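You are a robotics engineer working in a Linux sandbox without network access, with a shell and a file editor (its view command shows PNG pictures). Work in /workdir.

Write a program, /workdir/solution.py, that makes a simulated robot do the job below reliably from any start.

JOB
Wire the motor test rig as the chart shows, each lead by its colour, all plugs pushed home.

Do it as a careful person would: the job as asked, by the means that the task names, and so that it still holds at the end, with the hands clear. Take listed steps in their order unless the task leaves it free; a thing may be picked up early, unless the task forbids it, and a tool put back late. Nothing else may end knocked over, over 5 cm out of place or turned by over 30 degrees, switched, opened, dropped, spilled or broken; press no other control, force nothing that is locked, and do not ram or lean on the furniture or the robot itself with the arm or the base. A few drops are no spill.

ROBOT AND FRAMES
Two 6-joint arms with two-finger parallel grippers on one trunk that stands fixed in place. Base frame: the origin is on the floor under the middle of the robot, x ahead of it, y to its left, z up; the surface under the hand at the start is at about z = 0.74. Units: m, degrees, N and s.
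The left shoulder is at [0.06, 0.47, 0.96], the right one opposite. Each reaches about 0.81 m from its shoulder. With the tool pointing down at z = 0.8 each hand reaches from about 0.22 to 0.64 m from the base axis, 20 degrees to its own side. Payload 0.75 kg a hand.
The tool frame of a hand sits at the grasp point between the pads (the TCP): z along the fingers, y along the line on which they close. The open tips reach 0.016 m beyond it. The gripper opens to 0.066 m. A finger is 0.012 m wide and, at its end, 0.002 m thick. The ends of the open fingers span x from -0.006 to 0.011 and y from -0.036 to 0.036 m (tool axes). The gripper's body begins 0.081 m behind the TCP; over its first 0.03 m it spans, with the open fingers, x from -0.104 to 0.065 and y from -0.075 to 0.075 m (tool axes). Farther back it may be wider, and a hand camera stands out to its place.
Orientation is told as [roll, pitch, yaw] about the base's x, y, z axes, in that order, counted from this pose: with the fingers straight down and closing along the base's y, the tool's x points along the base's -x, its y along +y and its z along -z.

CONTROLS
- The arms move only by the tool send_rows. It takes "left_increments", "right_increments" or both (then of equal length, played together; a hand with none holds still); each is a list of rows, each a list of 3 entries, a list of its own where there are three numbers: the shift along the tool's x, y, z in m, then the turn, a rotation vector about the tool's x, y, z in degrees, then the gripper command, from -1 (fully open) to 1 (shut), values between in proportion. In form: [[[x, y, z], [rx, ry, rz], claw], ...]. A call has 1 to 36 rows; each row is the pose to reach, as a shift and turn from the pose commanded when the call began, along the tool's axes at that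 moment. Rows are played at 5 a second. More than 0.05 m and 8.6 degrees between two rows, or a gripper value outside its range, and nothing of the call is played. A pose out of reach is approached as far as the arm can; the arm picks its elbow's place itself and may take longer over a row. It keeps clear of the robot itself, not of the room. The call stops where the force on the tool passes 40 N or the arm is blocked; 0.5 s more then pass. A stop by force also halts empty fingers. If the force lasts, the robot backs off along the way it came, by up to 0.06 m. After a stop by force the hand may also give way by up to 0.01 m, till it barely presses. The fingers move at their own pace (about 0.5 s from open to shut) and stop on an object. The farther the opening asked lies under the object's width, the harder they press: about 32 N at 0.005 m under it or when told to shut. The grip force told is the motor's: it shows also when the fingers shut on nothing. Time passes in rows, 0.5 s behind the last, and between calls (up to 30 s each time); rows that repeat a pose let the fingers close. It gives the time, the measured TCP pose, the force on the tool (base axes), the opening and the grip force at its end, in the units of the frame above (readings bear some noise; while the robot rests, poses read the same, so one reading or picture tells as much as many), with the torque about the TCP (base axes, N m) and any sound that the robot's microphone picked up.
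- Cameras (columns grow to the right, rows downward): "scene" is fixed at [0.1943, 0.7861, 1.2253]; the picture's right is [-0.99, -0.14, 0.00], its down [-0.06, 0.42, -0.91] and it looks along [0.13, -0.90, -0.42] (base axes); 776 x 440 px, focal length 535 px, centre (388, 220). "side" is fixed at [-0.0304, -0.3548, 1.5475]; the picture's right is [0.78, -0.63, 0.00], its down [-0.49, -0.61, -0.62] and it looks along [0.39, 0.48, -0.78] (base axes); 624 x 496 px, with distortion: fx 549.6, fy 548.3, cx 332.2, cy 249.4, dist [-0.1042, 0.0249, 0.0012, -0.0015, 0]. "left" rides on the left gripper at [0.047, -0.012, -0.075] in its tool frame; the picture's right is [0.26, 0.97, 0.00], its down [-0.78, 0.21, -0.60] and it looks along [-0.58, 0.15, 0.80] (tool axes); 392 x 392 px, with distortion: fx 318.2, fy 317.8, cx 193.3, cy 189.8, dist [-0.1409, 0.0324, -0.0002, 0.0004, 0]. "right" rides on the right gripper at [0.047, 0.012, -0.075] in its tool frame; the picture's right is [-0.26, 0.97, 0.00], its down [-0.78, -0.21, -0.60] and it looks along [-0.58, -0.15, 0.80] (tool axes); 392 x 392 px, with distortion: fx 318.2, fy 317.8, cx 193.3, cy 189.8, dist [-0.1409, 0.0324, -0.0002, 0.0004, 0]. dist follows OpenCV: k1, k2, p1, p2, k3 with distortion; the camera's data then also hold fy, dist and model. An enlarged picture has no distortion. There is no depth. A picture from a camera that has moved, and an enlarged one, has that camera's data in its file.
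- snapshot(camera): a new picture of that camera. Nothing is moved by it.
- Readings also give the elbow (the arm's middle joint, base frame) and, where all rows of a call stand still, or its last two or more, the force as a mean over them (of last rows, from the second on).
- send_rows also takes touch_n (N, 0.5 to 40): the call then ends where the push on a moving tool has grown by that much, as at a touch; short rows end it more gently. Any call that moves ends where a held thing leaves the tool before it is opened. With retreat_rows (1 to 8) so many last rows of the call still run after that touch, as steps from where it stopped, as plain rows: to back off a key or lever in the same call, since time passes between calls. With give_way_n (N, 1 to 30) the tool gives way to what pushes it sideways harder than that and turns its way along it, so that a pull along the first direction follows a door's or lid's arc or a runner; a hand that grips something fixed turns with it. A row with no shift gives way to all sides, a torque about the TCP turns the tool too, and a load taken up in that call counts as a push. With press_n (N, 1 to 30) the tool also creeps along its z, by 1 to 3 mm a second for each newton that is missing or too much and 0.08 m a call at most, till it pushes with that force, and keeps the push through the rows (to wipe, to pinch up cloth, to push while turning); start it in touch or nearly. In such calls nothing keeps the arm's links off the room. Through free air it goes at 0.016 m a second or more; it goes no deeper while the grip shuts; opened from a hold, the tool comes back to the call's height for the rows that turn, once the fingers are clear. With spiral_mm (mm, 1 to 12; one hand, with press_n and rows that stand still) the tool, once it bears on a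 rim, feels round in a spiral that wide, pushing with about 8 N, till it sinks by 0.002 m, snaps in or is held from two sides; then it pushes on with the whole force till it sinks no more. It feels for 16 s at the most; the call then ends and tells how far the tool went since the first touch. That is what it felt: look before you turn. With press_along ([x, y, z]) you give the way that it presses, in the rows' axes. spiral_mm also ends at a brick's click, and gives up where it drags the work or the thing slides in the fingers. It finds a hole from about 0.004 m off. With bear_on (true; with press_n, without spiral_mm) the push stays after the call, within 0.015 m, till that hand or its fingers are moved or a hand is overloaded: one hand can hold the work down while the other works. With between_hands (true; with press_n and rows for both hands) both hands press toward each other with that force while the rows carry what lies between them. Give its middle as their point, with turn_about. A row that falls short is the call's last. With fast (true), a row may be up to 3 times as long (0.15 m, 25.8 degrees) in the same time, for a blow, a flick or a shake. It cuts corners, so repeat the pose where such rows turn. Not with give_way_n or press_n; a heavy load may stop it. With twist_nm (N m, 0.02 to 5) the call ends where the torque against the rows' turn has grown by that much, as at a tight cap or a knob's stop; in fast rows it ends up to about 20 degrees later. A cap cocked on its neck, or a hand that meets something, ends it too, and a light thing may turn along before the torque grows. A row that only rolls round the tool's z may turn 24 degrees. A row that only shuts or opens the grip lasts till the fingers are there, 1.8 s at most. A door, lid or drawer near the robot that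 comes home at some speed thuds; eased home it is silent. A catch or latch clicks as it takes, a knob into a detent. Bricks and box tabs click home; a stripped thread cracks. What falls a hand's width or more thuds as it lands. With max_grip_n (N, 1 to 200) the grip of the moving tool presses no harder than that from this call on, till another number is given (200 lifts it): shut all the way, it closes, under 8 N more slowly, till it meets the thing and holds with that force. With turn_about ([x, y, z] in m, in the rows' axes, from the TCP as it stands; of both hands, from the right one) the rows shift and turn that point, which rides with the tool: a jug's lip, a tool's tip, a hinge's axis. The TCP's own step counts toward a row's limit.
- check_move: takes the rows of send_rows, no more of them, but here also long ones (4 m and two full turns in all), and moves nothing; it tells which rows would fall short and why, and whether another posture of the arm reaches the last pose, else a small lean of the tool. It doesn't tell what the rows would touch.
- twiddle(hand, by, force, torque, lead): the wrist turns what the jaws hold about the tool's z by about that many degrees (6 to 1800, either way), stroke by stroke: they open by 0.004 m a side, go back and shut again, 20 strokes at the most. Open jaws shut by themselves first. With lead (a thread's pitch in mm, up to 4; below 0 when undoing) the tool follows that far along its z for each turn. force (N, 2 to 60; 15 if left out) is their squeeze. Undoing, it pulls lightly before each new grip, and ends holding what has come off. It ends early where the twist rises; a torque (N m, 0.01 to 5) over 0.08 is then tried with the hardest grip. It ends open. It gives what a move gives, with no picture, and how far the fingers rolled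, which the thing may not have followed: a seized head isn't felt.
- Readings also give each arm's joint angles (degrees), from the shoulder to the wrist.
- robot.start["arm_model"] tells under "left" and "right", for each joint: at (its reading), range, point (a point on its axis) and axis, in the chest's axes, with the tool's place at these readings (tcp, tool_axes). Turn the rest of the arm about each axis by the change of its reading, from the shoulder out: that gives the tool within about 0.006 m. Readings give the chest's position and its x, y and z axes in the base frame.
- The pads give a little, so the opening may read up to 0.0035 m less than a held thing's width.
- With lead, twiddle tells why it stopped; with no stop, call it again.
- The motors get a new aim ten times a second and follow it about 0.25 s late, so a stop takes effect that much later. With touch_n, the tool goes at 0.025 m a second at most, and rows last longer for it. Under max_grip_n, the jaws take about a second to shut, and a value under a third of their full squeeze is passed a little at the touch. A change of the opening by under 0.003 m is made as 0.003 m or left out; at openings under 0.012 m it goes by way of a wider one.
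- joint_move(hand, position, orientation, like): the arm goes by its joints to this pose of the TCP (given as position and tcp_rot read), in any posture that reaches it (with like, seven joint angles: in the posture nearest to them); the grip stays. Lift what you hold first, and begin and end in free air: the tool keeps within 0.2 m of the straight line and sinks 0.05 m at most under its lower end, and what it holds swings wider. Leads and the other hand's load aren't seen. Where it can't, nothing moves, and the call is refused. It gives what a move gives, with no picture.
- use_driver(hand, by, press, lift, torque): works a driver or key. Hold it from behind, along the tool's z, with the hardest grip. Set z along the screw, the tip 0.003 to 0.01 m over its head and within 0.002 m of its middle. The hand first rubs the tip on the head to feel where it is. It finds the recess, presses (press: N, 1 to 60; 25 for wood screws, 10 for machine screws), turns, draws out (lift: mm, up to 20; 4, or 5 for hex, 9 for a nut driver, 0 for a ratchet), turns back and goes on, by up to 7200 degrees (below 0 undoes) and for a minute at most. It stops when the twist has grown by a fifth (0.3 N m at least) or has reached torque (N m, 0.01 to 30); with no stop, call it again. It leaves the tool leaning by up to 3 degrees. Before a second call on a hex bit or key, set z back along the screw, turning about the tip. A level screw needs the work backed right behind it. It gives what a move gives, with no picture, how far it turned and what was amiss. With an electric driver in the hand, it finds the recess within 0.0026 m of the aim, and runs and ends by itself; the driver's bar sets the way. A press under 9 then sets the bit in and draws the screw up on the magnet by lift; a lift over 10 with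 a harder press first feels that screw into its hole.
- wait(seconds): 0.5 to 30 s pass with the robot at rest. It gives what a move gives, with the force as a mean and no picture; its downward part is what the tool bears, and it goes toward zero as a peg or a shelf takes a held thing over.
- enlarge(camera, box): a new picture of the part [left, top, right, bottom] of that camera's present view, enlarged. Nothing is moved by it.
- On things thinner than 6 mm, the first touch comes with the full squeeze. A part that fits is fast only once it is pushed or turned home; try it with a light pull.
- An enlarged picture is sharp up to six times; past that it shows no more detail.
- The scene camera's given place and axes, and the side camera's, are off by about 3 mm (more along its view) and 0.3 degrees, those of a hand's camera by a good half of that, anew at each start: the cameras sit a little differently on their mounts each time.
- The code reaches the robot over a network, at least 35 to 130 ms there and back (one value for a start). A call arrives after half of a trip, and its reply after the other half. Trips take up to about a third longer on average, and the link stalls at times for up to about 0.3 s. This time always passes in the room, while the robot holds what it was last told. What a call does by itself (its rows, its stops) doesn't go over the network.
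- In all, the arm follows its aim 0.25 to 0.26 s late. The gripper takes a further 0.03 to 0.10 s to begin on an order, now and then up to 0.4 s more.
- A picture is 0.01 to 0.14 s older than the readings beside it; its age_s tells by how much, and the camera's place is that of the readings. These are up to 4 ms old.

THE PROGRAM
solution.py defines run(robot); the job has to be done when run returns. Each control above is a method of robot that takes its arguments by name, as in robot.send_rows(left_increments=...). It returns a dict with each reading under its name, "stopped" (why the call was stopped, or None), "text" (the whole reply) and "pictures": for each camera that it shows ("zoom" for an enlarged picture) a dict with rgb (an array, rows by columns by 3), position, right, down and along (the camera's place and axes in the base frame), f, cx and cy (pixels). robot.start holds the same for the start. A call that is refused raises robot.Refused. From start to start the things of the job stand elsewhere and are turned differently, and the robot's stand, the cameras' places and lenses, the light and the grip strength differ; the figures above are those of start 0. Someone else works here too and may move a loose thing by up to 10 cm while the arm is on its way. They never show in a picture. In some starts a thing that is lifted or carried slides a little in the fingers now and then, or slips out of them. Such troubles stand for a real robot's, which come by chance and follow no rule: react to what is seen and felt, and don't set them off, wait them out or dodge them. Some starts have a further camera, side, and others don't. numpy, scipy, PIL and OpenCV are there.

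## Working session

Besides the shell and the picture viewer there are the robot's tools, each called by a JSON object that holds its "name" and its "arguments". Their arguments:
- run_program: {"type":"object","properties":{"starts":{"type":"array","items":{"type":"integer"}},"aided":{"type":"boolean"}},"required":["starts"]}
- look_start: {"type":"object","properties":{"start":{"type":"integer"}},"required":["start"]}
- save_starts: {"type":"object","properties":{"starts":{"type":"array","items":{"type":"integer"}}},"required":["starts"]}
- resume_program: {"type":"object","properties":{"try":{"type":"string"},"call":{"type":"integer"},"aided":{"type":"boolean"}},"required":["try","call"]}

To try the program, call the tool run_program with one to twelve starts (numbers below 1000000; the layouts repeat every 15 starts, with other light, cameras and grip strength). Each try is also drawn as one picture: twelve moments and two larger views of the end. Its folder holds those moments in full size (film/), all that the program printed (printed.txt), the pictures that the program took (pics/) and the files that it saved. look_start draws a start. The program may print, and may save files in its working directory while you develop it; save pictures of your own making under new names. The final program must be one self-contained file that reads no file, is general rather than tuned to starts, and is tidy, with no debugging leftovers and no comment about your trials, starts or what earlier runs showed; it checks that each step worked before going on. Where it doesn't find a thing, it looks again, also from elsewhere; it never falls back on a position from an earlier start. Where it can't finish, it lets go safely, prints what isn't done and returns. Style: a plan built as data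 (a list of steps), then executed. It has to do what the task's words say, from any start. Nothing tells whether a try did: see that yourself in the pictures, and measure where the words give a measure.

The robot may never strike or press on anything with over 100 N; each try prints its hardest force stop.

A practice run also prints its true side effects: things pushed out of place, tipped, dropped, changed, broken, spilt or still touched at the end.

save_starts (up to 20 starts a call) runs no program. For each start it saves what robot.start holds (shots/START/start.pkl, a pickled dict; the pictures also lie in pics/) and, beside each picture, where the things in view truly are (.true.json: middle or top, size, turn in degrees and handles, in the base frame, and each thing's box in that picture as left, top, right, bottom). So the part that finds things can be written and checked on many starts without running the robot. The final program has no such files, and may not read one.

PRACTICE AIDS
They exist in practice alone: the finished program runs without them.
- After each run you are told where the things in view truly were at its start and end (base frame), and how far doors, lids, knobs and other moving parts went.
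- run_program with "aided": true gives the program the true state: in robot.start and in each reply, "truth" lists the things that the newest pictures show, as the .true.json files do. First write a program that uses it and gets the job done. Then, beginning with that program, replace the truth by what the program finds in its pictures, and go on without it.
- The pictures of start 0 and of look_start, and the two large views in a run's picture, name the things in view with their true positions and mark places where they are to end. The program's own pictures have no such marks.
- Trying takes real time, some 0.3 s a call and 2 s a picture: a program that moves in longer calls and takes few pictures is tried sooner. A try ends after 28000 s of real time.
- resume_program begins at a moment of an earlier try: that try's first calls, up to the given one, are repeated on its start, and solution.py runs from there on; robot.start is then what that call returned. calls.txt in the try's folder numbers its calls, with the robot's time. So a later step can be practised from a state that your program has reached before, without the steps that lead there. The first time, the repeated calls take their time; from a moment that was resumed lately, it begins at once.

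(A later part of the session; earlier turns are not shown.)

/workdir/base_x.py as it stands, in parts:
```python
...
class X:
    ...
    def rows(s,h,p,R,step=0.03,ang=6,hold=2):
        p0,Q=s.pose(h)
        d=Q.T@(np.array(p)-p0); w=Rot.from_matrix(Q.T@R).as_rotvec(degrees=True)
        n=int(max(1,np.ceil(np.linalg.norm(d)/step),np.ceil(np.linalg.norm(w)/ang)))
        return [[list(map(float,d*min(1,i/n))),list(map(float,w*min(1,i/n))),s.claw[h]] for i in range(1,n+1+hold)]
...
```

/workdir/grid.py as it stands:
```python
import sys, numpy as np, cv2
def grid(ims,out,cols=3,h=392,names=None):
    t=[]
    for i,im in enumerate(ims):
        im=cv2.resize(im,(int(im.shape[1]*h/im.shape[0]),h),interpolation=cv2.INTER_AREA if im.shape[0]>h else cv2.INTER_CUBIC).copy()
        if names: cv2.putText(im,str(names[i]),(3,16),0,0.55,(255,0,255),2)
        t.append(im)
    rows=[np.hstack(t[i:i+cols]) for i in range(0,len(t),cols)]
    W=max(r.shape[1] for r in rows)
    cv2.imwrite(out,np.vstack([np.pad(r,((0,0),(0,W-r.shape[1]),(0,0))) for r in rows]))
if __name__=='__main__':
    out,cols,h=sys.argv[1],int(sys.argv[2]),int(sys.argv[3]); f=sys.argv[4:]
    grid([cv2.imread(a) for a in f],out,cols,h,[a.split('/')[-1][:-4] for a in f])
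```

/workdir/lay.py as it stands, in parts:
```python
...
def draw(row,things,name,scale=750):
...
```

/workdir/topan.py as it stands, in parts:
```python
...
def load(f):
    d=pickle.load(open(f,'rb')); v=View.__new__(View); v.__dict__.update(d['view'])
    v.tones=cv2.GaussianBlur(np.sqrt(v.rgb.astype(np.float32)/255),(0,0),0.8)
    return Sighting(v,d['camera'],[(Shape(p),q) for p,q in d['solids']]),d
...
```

View /workdir/v/a.png

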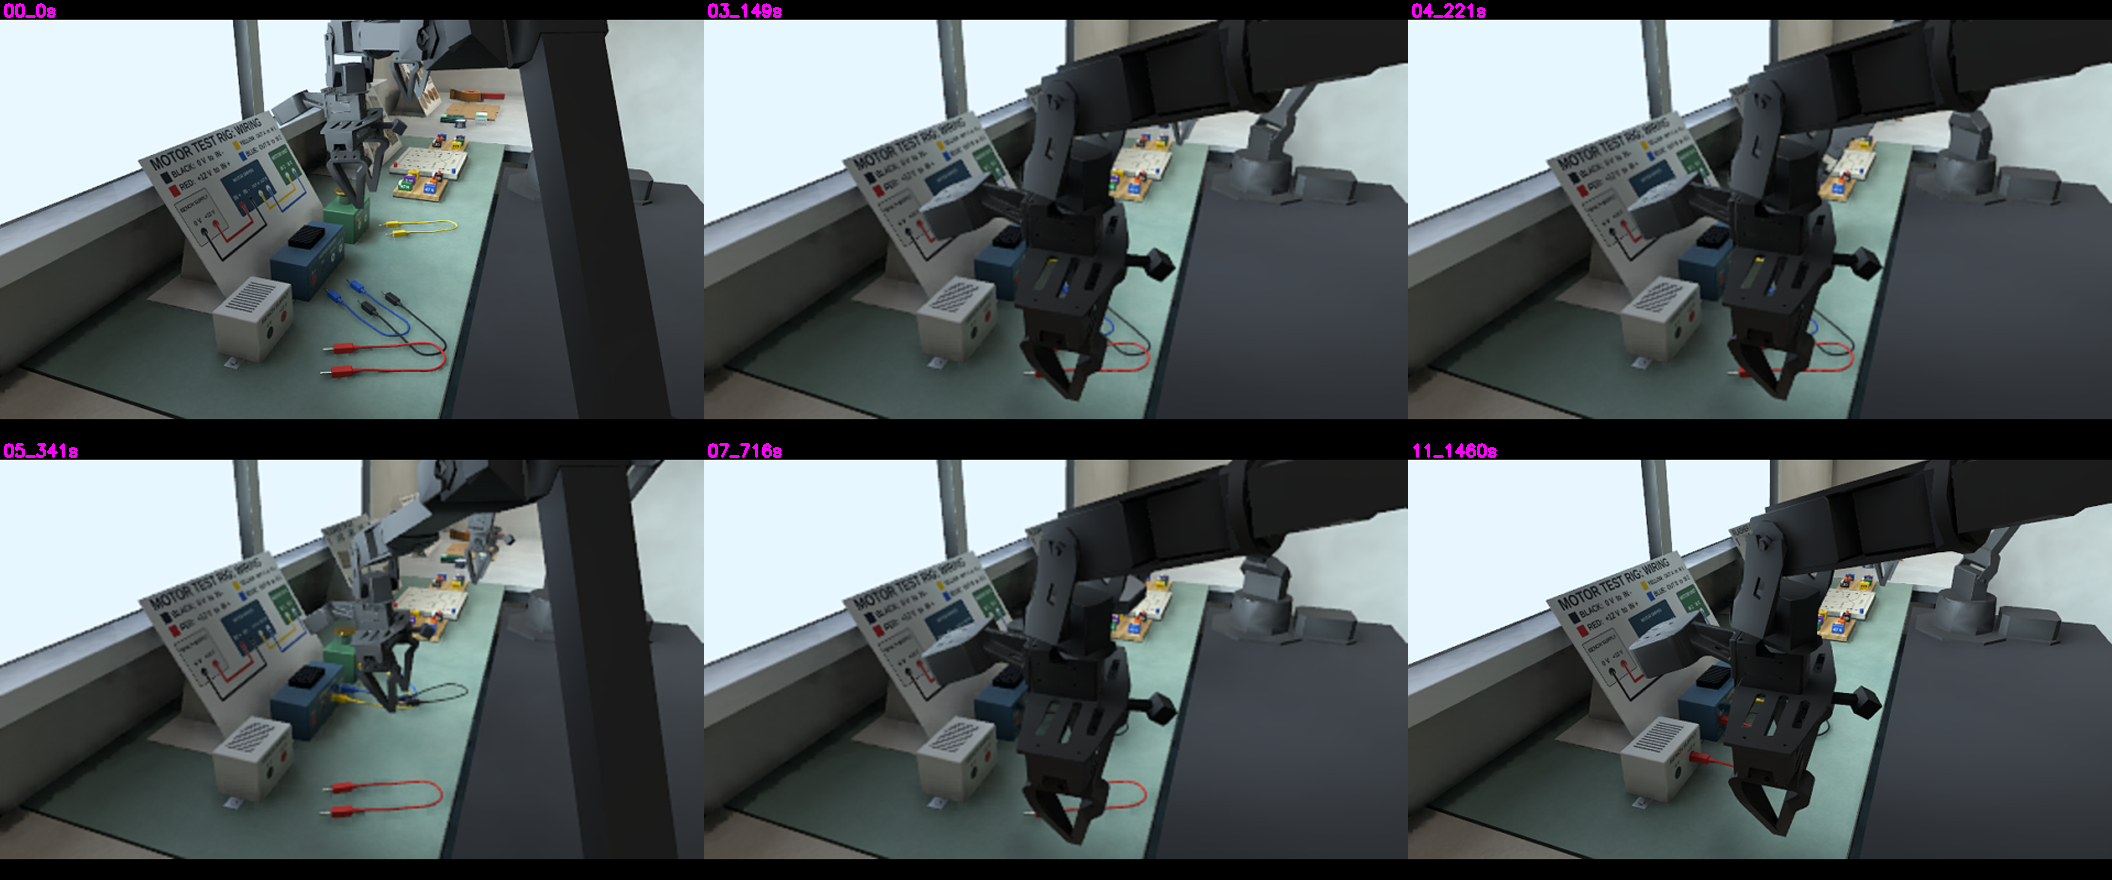

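```bash
cd /workdir && cat > toprgb.py <<'E'
import sys,pickle,numpy as np,cv2
from topan import *
ims=[];names=[]
for f in sys.argv[3:]:
    s,d=load(f); im=s.view.rgb[...,::-1].copy(); im=cv2.resize(im,None,fx=2,fy=2,interpolation=cv2.INTER_CUBIC)
    ims.append(im); names.append(f[-7:-4])
grid(ims,'v/a.png',int(sys.argv[1]),int(sys.argv[2]),names)
E
ls runs/014_start13/tops | head -60 | tr '\n' ' '; python3 toprgb.py 3 620 runs/014_start13/tops/{037,139,171,214,216,231}.pkl
```

```text
025.pkl 025.png 027.pkl 027.png 029.pkl 029.png 031.pkl 031.png 035.pkl 035.png 037.pkl 037.png 040.pkl 040.png 072.pkl 072.png 074.pkl 074.png 076.pkl 076.png 078.pkl 078.png 080.pkl 080.png 083.pkl 083.png 085.pkl 085.png 088.pkl 088.png 090.pkl 090.png 092.pkl 092.png 094.pkl 094.png 097.pkl 097.png 099.pkl 099.png 102.pkl 102.png 104.pkl 104.png 139.pkl 139.png 171.pkl 171.png 204.pkl 204.png 207.pkl 207.png 211.pkl 211.png 214.pkl 214.png 216.pkl 216.png 219.pkl 219.png 
```

View /workdir/v/a.png

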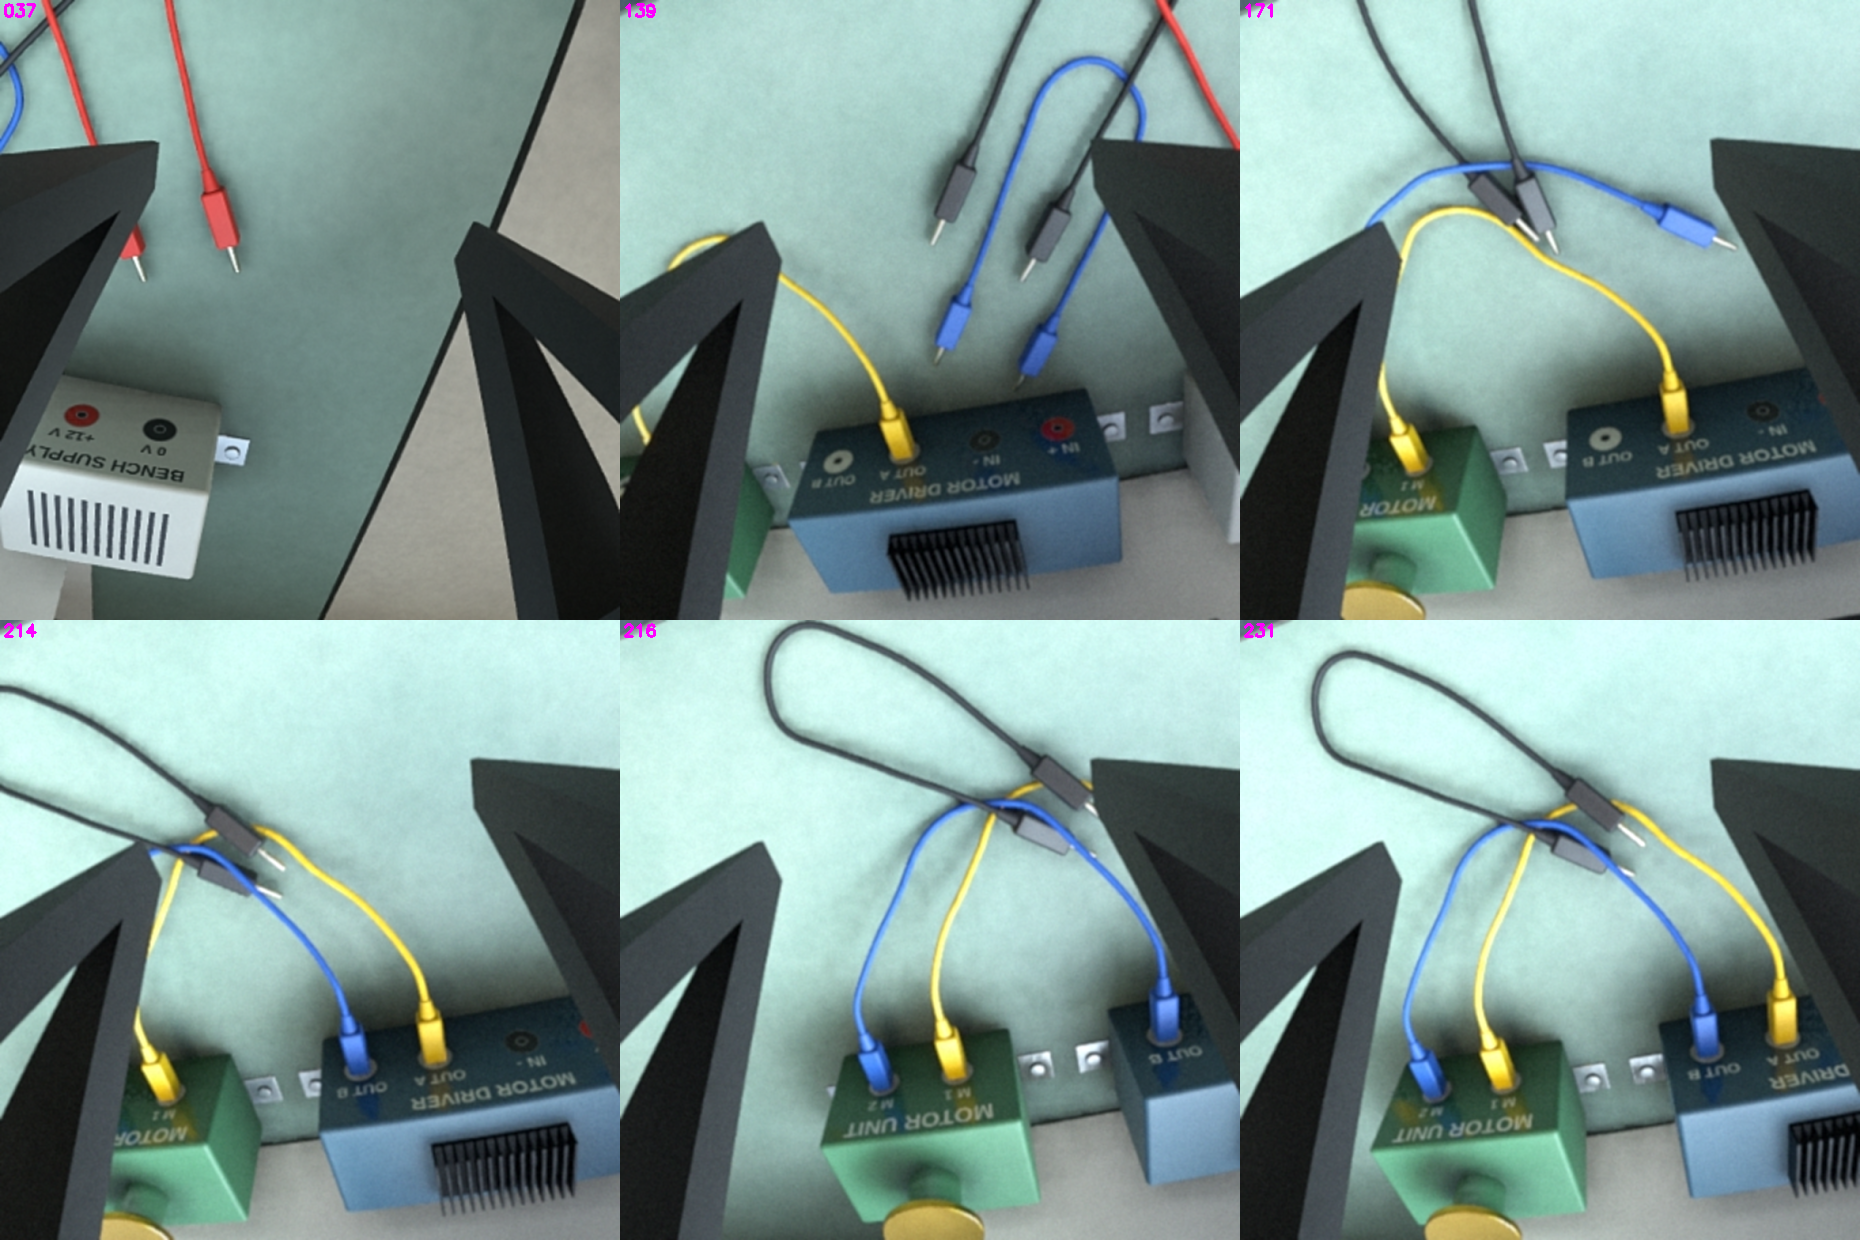

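```bash
cd /workdir && cat lay.py; ls shots/0/pics; python3 - <<'E'
import pickle
r=pickle.load(open('/workdir/rows.pkl','rb')); print(type(r), list(r.items())[:3] if isinstance(r,dict) else r[:3])
E
```

```text
from lib import *
import pickle,json,glob
from grid import grid
COL={'red':(40,40,220),'black':(20,20,20),'blue':(220,80,30),'yellow':(0,190,220)}
def draw(row,things,name,scale=750):
    im=np.full((int(.42*scale),int(.85*scale),3),235,np.uint8)
    T=inv(level(row[0],row[1],0,row[2]))
    def px(p): q=carried(T,np.r_[p[:2],0]); return (int((.425-q[1])*scale),int((.08-q[0])*scale))
    def pr(x,y): return (int((.425-y)*scale),int((.08-x)*scale))
    for b in BOXES: cv2.rectangle(im,pr(0,b.along_row-b.width/2),pr(.075,b.along_row+b.width/2),b.rgb[::-1],-1)
    for c,(a,b) in CHART.items():
        ys=[BOXES[SOCKETS[s][0]].along_row+SOCKETS[s][1] for s in (a,b)]
        d=np.sqrt(.125**2-((ys[0]-ys[1])/2)**2)
        cv2.polylines(im,[np.array([pr(0,ys[0]),pr(-.05,ys[0]),pr(-.05-d,np.mean(ys)),pr(-.05,ys[1]),pr(0,ys[1])])],False,tuple(int(.35*v+.65*235) for v in COL[c]),1)
    for t in things:
        c=t['name'].split()[0]
        if 'banana' in t['name']:
            P=level(*t['centre'],(t['yaw']+90)*DEG)
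            cv2.line(im,px(carried(P,np.array([-.018,0,0]))),px(carried(P,np.array([.012,0,0]))),COL[c],7)
            cv2.line(im,px(carried(P,np.array([-.14,0,0]))),px(carried(P,np.array([.028,0,0]))),COL[c],2)
    cv2.putText(im,'%s x%.3f y%.3f'%(name,row[0],row[1]),(4,im.shape[0]-6),0,.55,(0,0,0),1)
    cv2.rectangle(im,(0,0),im.shape[1::-1],(0,0,0),1)
    return im
if __name__=='__main__':
    ims=[];rows={}
    for s in range(15):
        st=pickle.load(open(f'shots/{s}/start.pkl','rb'))
        row,sc=find_row([View(st['pictures'][c]) for c in ('scene','side') if c in st['pictures']])
        things={}
        for f in glob.glob(f'shots/{s}/pics/*.true.json'):
            for t in json.load(open(f))['things']: things[(t['name'],tuple(t['centre']))]=t
        rows[s]=(row,list(things.values()))
        ims.append(draw((row[0],row[1],0),things.values(),s))
    pickle.dump(rows,open('rows.pkl','wb'))
    grid(ims,'v/a.png',3,ims[0].shape[0])
000_left.json
000_left.png
000_left.true.json
000_right.json
000_right.png
000_right.true.json
000_scene.json
000_scene.png
000_scene.true.json
000_side.json
000_side.png
000_side.true.json
<class 'dict'> [(0, (array([0.465, 0.04 , 0.   ]), [{'name': 'black test lead', 'centre': [0.238, 0.041, 0.743], 'corners': [[0.186, 0.05, 0.742], [0.195, 0.009, 0.742], [0.312, 0.035, 0.746], [0.297, 0.085, 0.746]], 'top_z': 0.746}, {'name': 'black banana plug', 'centre': [0.322, 0.092, 0.746], 'size': [0.012, 0.012, 0.056], 'yaw': -74.0, 'tilt': 90, 'foot_top_z': [0.74, 0.752], 'box': [79, -22, 93, -1]}, {'name': 'black banana plug', 'centre': [0.337, 0.042, 0.746], 'size': [0.012, 0.012, 0.056], 'yaw': -74.0, 'tilt': 90, 'foot_top_z': [0.74, 0.752], 'box': [32, -20, 48, 3]}, {'name': 'red test lead', 'centre': [0.239, 0.265, 0.743], 'corners':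 [[0.186, 0.249, 0.742], [0.306, 0.232, 0.746], [0.311, 0.284, 0.746], [0.188, 0.286, 0.742]], 'top_z': 0.746, 'box': [216, -25, 274, 2]}, {'name': 'red banana plug', 'centre': [0.337, 0.282, 0.746], 'size': [0.012, 0.012, 0.056], 'yaw': -95.0, 'tilt': 90, 'foot_top_z': [0.74, 0.752], 'box': [240, -1, 265, 50]}, {'name': 'red banana plug', 'centre': [0.332, 0.23, 0.746], 'size': [0.012, 0.012, 0.056], 'yaw': -95.0, 'tilt': 90, 'foot_top_z': [0.74, 0.752], 'box': [199, -18, 221, 34]}, {'name': 'yellow test lead', 'centre': [0.268, -0.193, 0.743], 'corners': [[0.212, -0.194, 0.742], [0.222, -0.227, 0.742], [0.343, -0.196, 0.746], [0.326, -0.146, 0.746]], 'top_z': 0.746}, {'name': 'yellow banana plug', 'centre': [0.351, -0.138, 0.746], 'size': [0.012, 0.012, 0.056], 'yaw': -72.0, 'tilt': 90, 'foot_top_z': [0.74, 0.752]}, {'name': 'yellow banana plug', 'centre': [0.367, -0.187, 0.746], 'size': [0.012, 0.012, 0.056], 'yaw': -72.0, 'tilt': 90, 'foot_top_z': [0.74, 0.752]}, {'name': 'blue test lead', 'centre': [0.29, -0.096, 0.743], 'corners': [[0.238, -0.104, 0.742], [0.255, -0.139, 0.742], [0.363, -0.084, 0.746], [0.338, -0.039, 0.746]], 'top_z': 0.746}, {'name': 'blue banana plug', 'centre': [0.36, -0.026, 0.746], 'size': [0.012, 0.012, 0.056], 'yaw': -61.0, 'tilt': 90, 'foot_top_z': [0.74, 0.752], 'box': [-13, -10, -5, 14]}, {'name': 'blue banana plug', 'centre': [0.386, -0.072, 0.746], 'size': [0.012, 0.012, 0.056], 'yaw': -61.0, 'tilt': 90, 'foot_top_z': [0.74, 0.752]}, {'name': 'wiring chart', 'centre': [0.668, 0.005, 0.873], 'size': [0.42, 0.193, 0.265], 'yaw': -90.0, 'tilt': 0, 'foot_top_z': [0.74, 1.005], 'box': [-22, 170, 157, 404]}, {'name': 'blue resistor block', 'centre': [0.362, -0.448, 0.765], 'size': [0.018, 0.032, 0.041], 'yaw': -90.0, 'tilt': 0, 'foot_top_z':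 [0.745, 0.786]}, {'name': 'transistor block', 'centre': [0.432, -0.448, 0.766], 'size': [0.018, 0.038, 0.042], 'yaw': -90.0, 'tilt': 0, 'foot_top_z': [0.745, 0.787]}])), (1, (array([ 0.468     ,  0.142     , -0.02617994]), [{'name': 'black test lead', 'centre': [0.334, 0.25, 0.743], 'corners': [[0.281, 0.24, 0.742], [0.396, 0.21, 0.746], [0.407, 0.261, 0.746], [0.292, 0.281, 0.742]], 'top_z': 0.746, 'box': [80, -25, 154, 39]}, {'name': 'black banana plug', 'centre': [0.432, 0.256, 0.746], 'size': [0.012, 0.012, 0.056], 'yaw': -101.0, 'tilt': 90, 'foot_top_z': [0.74, 0.752], 'box': [108, 35, 127, 78]}, {'name': 'black banana plug', 'centre': [0.422, 0.205, 0.746], 'size': [0.012, 0.012, 0.056], 'yaw': -101.0, 'tilt': 90, 'foot_top_z': [0.74, 0.752], 'box': [67, 15, 86, 60]}, {'name': 'red test lead', 'centre': [0.318, 0.4, 0.743], 'corners': [[0.262, 0.401, 0.742], [0.371, 0.349, 0.746], [0.392, 0.397, 0.746], [0.276, 0.435, 0.742]], 'top_z': 0.746, 'box': [205, -25, 311, 58]}, {'name': 'red banana plug', 'centre': [0.416, 0.386, 0.746], 'size': [0.012, 0.012, 0.056], 'yaw': -113.0, 'tilt': 90, 'foot_top_z': [0.74, 0.752], 'box': [208, 54, 241, 90]}, {'name': 'red banana plug', 'centre': [0.395, 0.338, 0.746], 'size': [0.012, 0.012, 0.056], 'yaw': -113.0, 'tilt': 90, 'foot_top_z': [0.74, 0.752], 'box': [175, 25, 208, 65]}, {'name': 'yellow test lead', 'centre': [0.242, -0.057, 0.743], 'corners': [[0.186, -0.064, 0.742], [0.2, -0.095, 0.742], [0.316, -0.051, 0.746], [0.294, -0.004, 0.746]], 'top_z': 0.746}, {'name': 'yellow banana plug', 'centre': [0.317, 0.007, 0.746], 'size': [0.012, 0.012, 0.056], 'yaw': -65.0, 'tilt': 90, 'foot_top_z': [0.74, 0.752]}, {'name': 'yellow banana plug', 'centre': [0.339, -0.04, 0.746], 'size': [0.012, 0.012, 0.056], 'yaw': -65.0, 'tilt': 90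, 'foot_top_z': [0.74, 0.752]}, {'name': 'blue test lead', 'centre': [0.252, 0.111, 0.743], 'corners': [[0.201, 0.124, 0.742], [0.202, 0.085, 0.742], [0.323, 0.092, 0.746], [0.318, 0.144, 0.746]], 'top_z': 0.746}, {'name': 'blue banana plug', 'centre': [0.344, 0.147, 0.746], 'size': [0.012, 0.012, 0.056], 'yaw': -84.0, 'tilt': 90, 'foot_top_z': [0.74, 0.752]}, {'name': 'blue banana plug', 'centre': [0.349, 0.095, 0.746], 'size': [0.012, 0.012, 0.056], 'yaw': -84.0, 'tilt': 90, 'foot_top_z': [0.74, 0.752]}, {'name': 'wiring chart', 'centre': [0.645, 0.065, 0.873], 'size': [0.42, 0.193, 0.265], 'yaw': -89.0, 'tilt': 0, 'foot_top_z': [0.74, 1.005], 'box': [-21, 132, 120, 374]}, {'name': 'blue resistor block', 'centre': [0.362, -0.348, 0.765], 'size': [0.018, 0.032, 0.041], 'yaw': -90.0, 'tilt': 0, 'foot_top_z': [0.745, 0.786]}, {'name': 'transistor block', 'centre': [0.432, -0.348, 0.766], 'size': [0.018, 0.038, 0.042], 'yaw': -90.0, 'tilt': 0, 'foot_top_z': [0.745, 0.787]}])), (2, (array([ 0.525     , -0.014     , -0.04363323]), [{'name': 'black test lead', 'centre': [0.388, 0.095, 0.743], 'corners': [[0.336, 0.084, 0.742], [0.452, 0.058, 0.746], [0.461, 0.109, 0.746], [0.345, 0.125, 0.742]], 'top_z': 0.746, 'box': [102, 40, 188, 162]}, {'name': 'black banana plug', 'centre': [0.486, 0.105, 0.746], 'size': [0.012, 0.012, 0.056], 'yaw': -99.0, 'tilt': 90, 'foot_top_z': [0.74, 0.752], 'box': [131, 160, 150, 199]}, {'name': 'black banana plug', 'centre': [0.478, 0.054, 0.746], 'size': [0.012, 0.012, 0.056], 'yaw': -99.0, 'tilt': 90, 'foot_top_z': [0.74, 0.752], 'box': [89, 143, 107, 184]}, {'name': 'red test lead', 'centre': [0.378, 0.244, 0.743], 'corners': [[0.325, 0.227, 0.742], [0.445, 0.213, 0.746], [0.449, 0.265, 0.746], [0.326, 0.264, 0.742]], 'top_z': 0.746, 'box': [236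, 67, 325, 182]}, {'name': 'red banana plug', 'centre': [0.475, 0.263, 0.746], 'size': [0.012, 0.012, 0.056], 'yaw': -94.0, 'tilt': 90, 'foot_top_z': [0.74, 0.752], 'box': [257, 180, 280, 218]}, {'name': 'red banana plug', 'centre': [0.471, 0.211, 0.746], 'size': [0.012, 0.012, 0.056], 'yaw': -94.0, 'tilt': 90, 'foot_top_z': [0.74, 0.752], 'box': [219, 168, 240, 208]}, {'name': 'yellow test lead', 'centre': [0.306, -0.243, 0.743], 'corners': [[0.25, -0.25, 0.742], [0.264, -0.281, 0.742], [0.38, -0.238, 0.746], [0.359, -0.191, 0.746]], 'top_z': 0.746}, {'name': 'yellow banana plug', 'centre': [0.383, -0.18, 0.746], 'size': [0.012, 0.012, 0.056], 'yaw': -66.0, 'tilt': 90, 'foot_top_z': [0.74, 0.752]}, {'name': 'yellow banana plug', 'centre': [0.404, -0.228, 0.746], 'size': [0.012, 0.012, 0.056], 'yaw': -66.0, 'tilt': 90, 'foot_top_z': [0.74, 0.752]}, {'name': 'blue test lead', 'centre': [0.354, -0.058, 0.743], 'corners': [[0.301, -0.063, 0.742], [0.316, -0.099, 0.742], [0.427, -0.052, 0.746], [0.405, -0.005, 0.746]], 'top_z': 0.746, 'box': [-20, -20, 58, 103]}, {'name': 'blue banana plug', 'centre': [0.428, 0.007, 0.746], 'size': [0.012, 0.012, 0.056], 'yaw': -64.0, 'tilt': 90, 'foot_top_z': [0.74, 0.752], 'box': [47, 89, 60, 100]}, {'name': 'blue banana plug', 'centre': [0.451, -0.04, 0.746], 'size': [0.012, 0.012, 0.056], 'yaw': -64.0, 'tilt': 90, 'foot_top_z': [0.74, 0.752], 'box': [5, 101, 12, 106]}, {'name': 'wiring chart', 'centre': [0.716, 0.032, 0.873], 'size': [0.42, 0.193, 0.265], 'yaw': -87.0, 'tilt': 0, 'foot_top_z': [0.74, 1.005], 'box': [-21, 248, 214, 405]}]))]
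```

```bash
cd /workdir && cat > lay2.py <<'E'
from lay import *
rows=pickle.load(open('rows.pkl','rb'))
ims=[draw((r[0][0],r[0][1],0),r[1],s) for s,r in rows.items()]
grid(ims,'v/a.png',3,ims[0].shape[0])
E
python3 lay2.py
```

```text
(no output)
```

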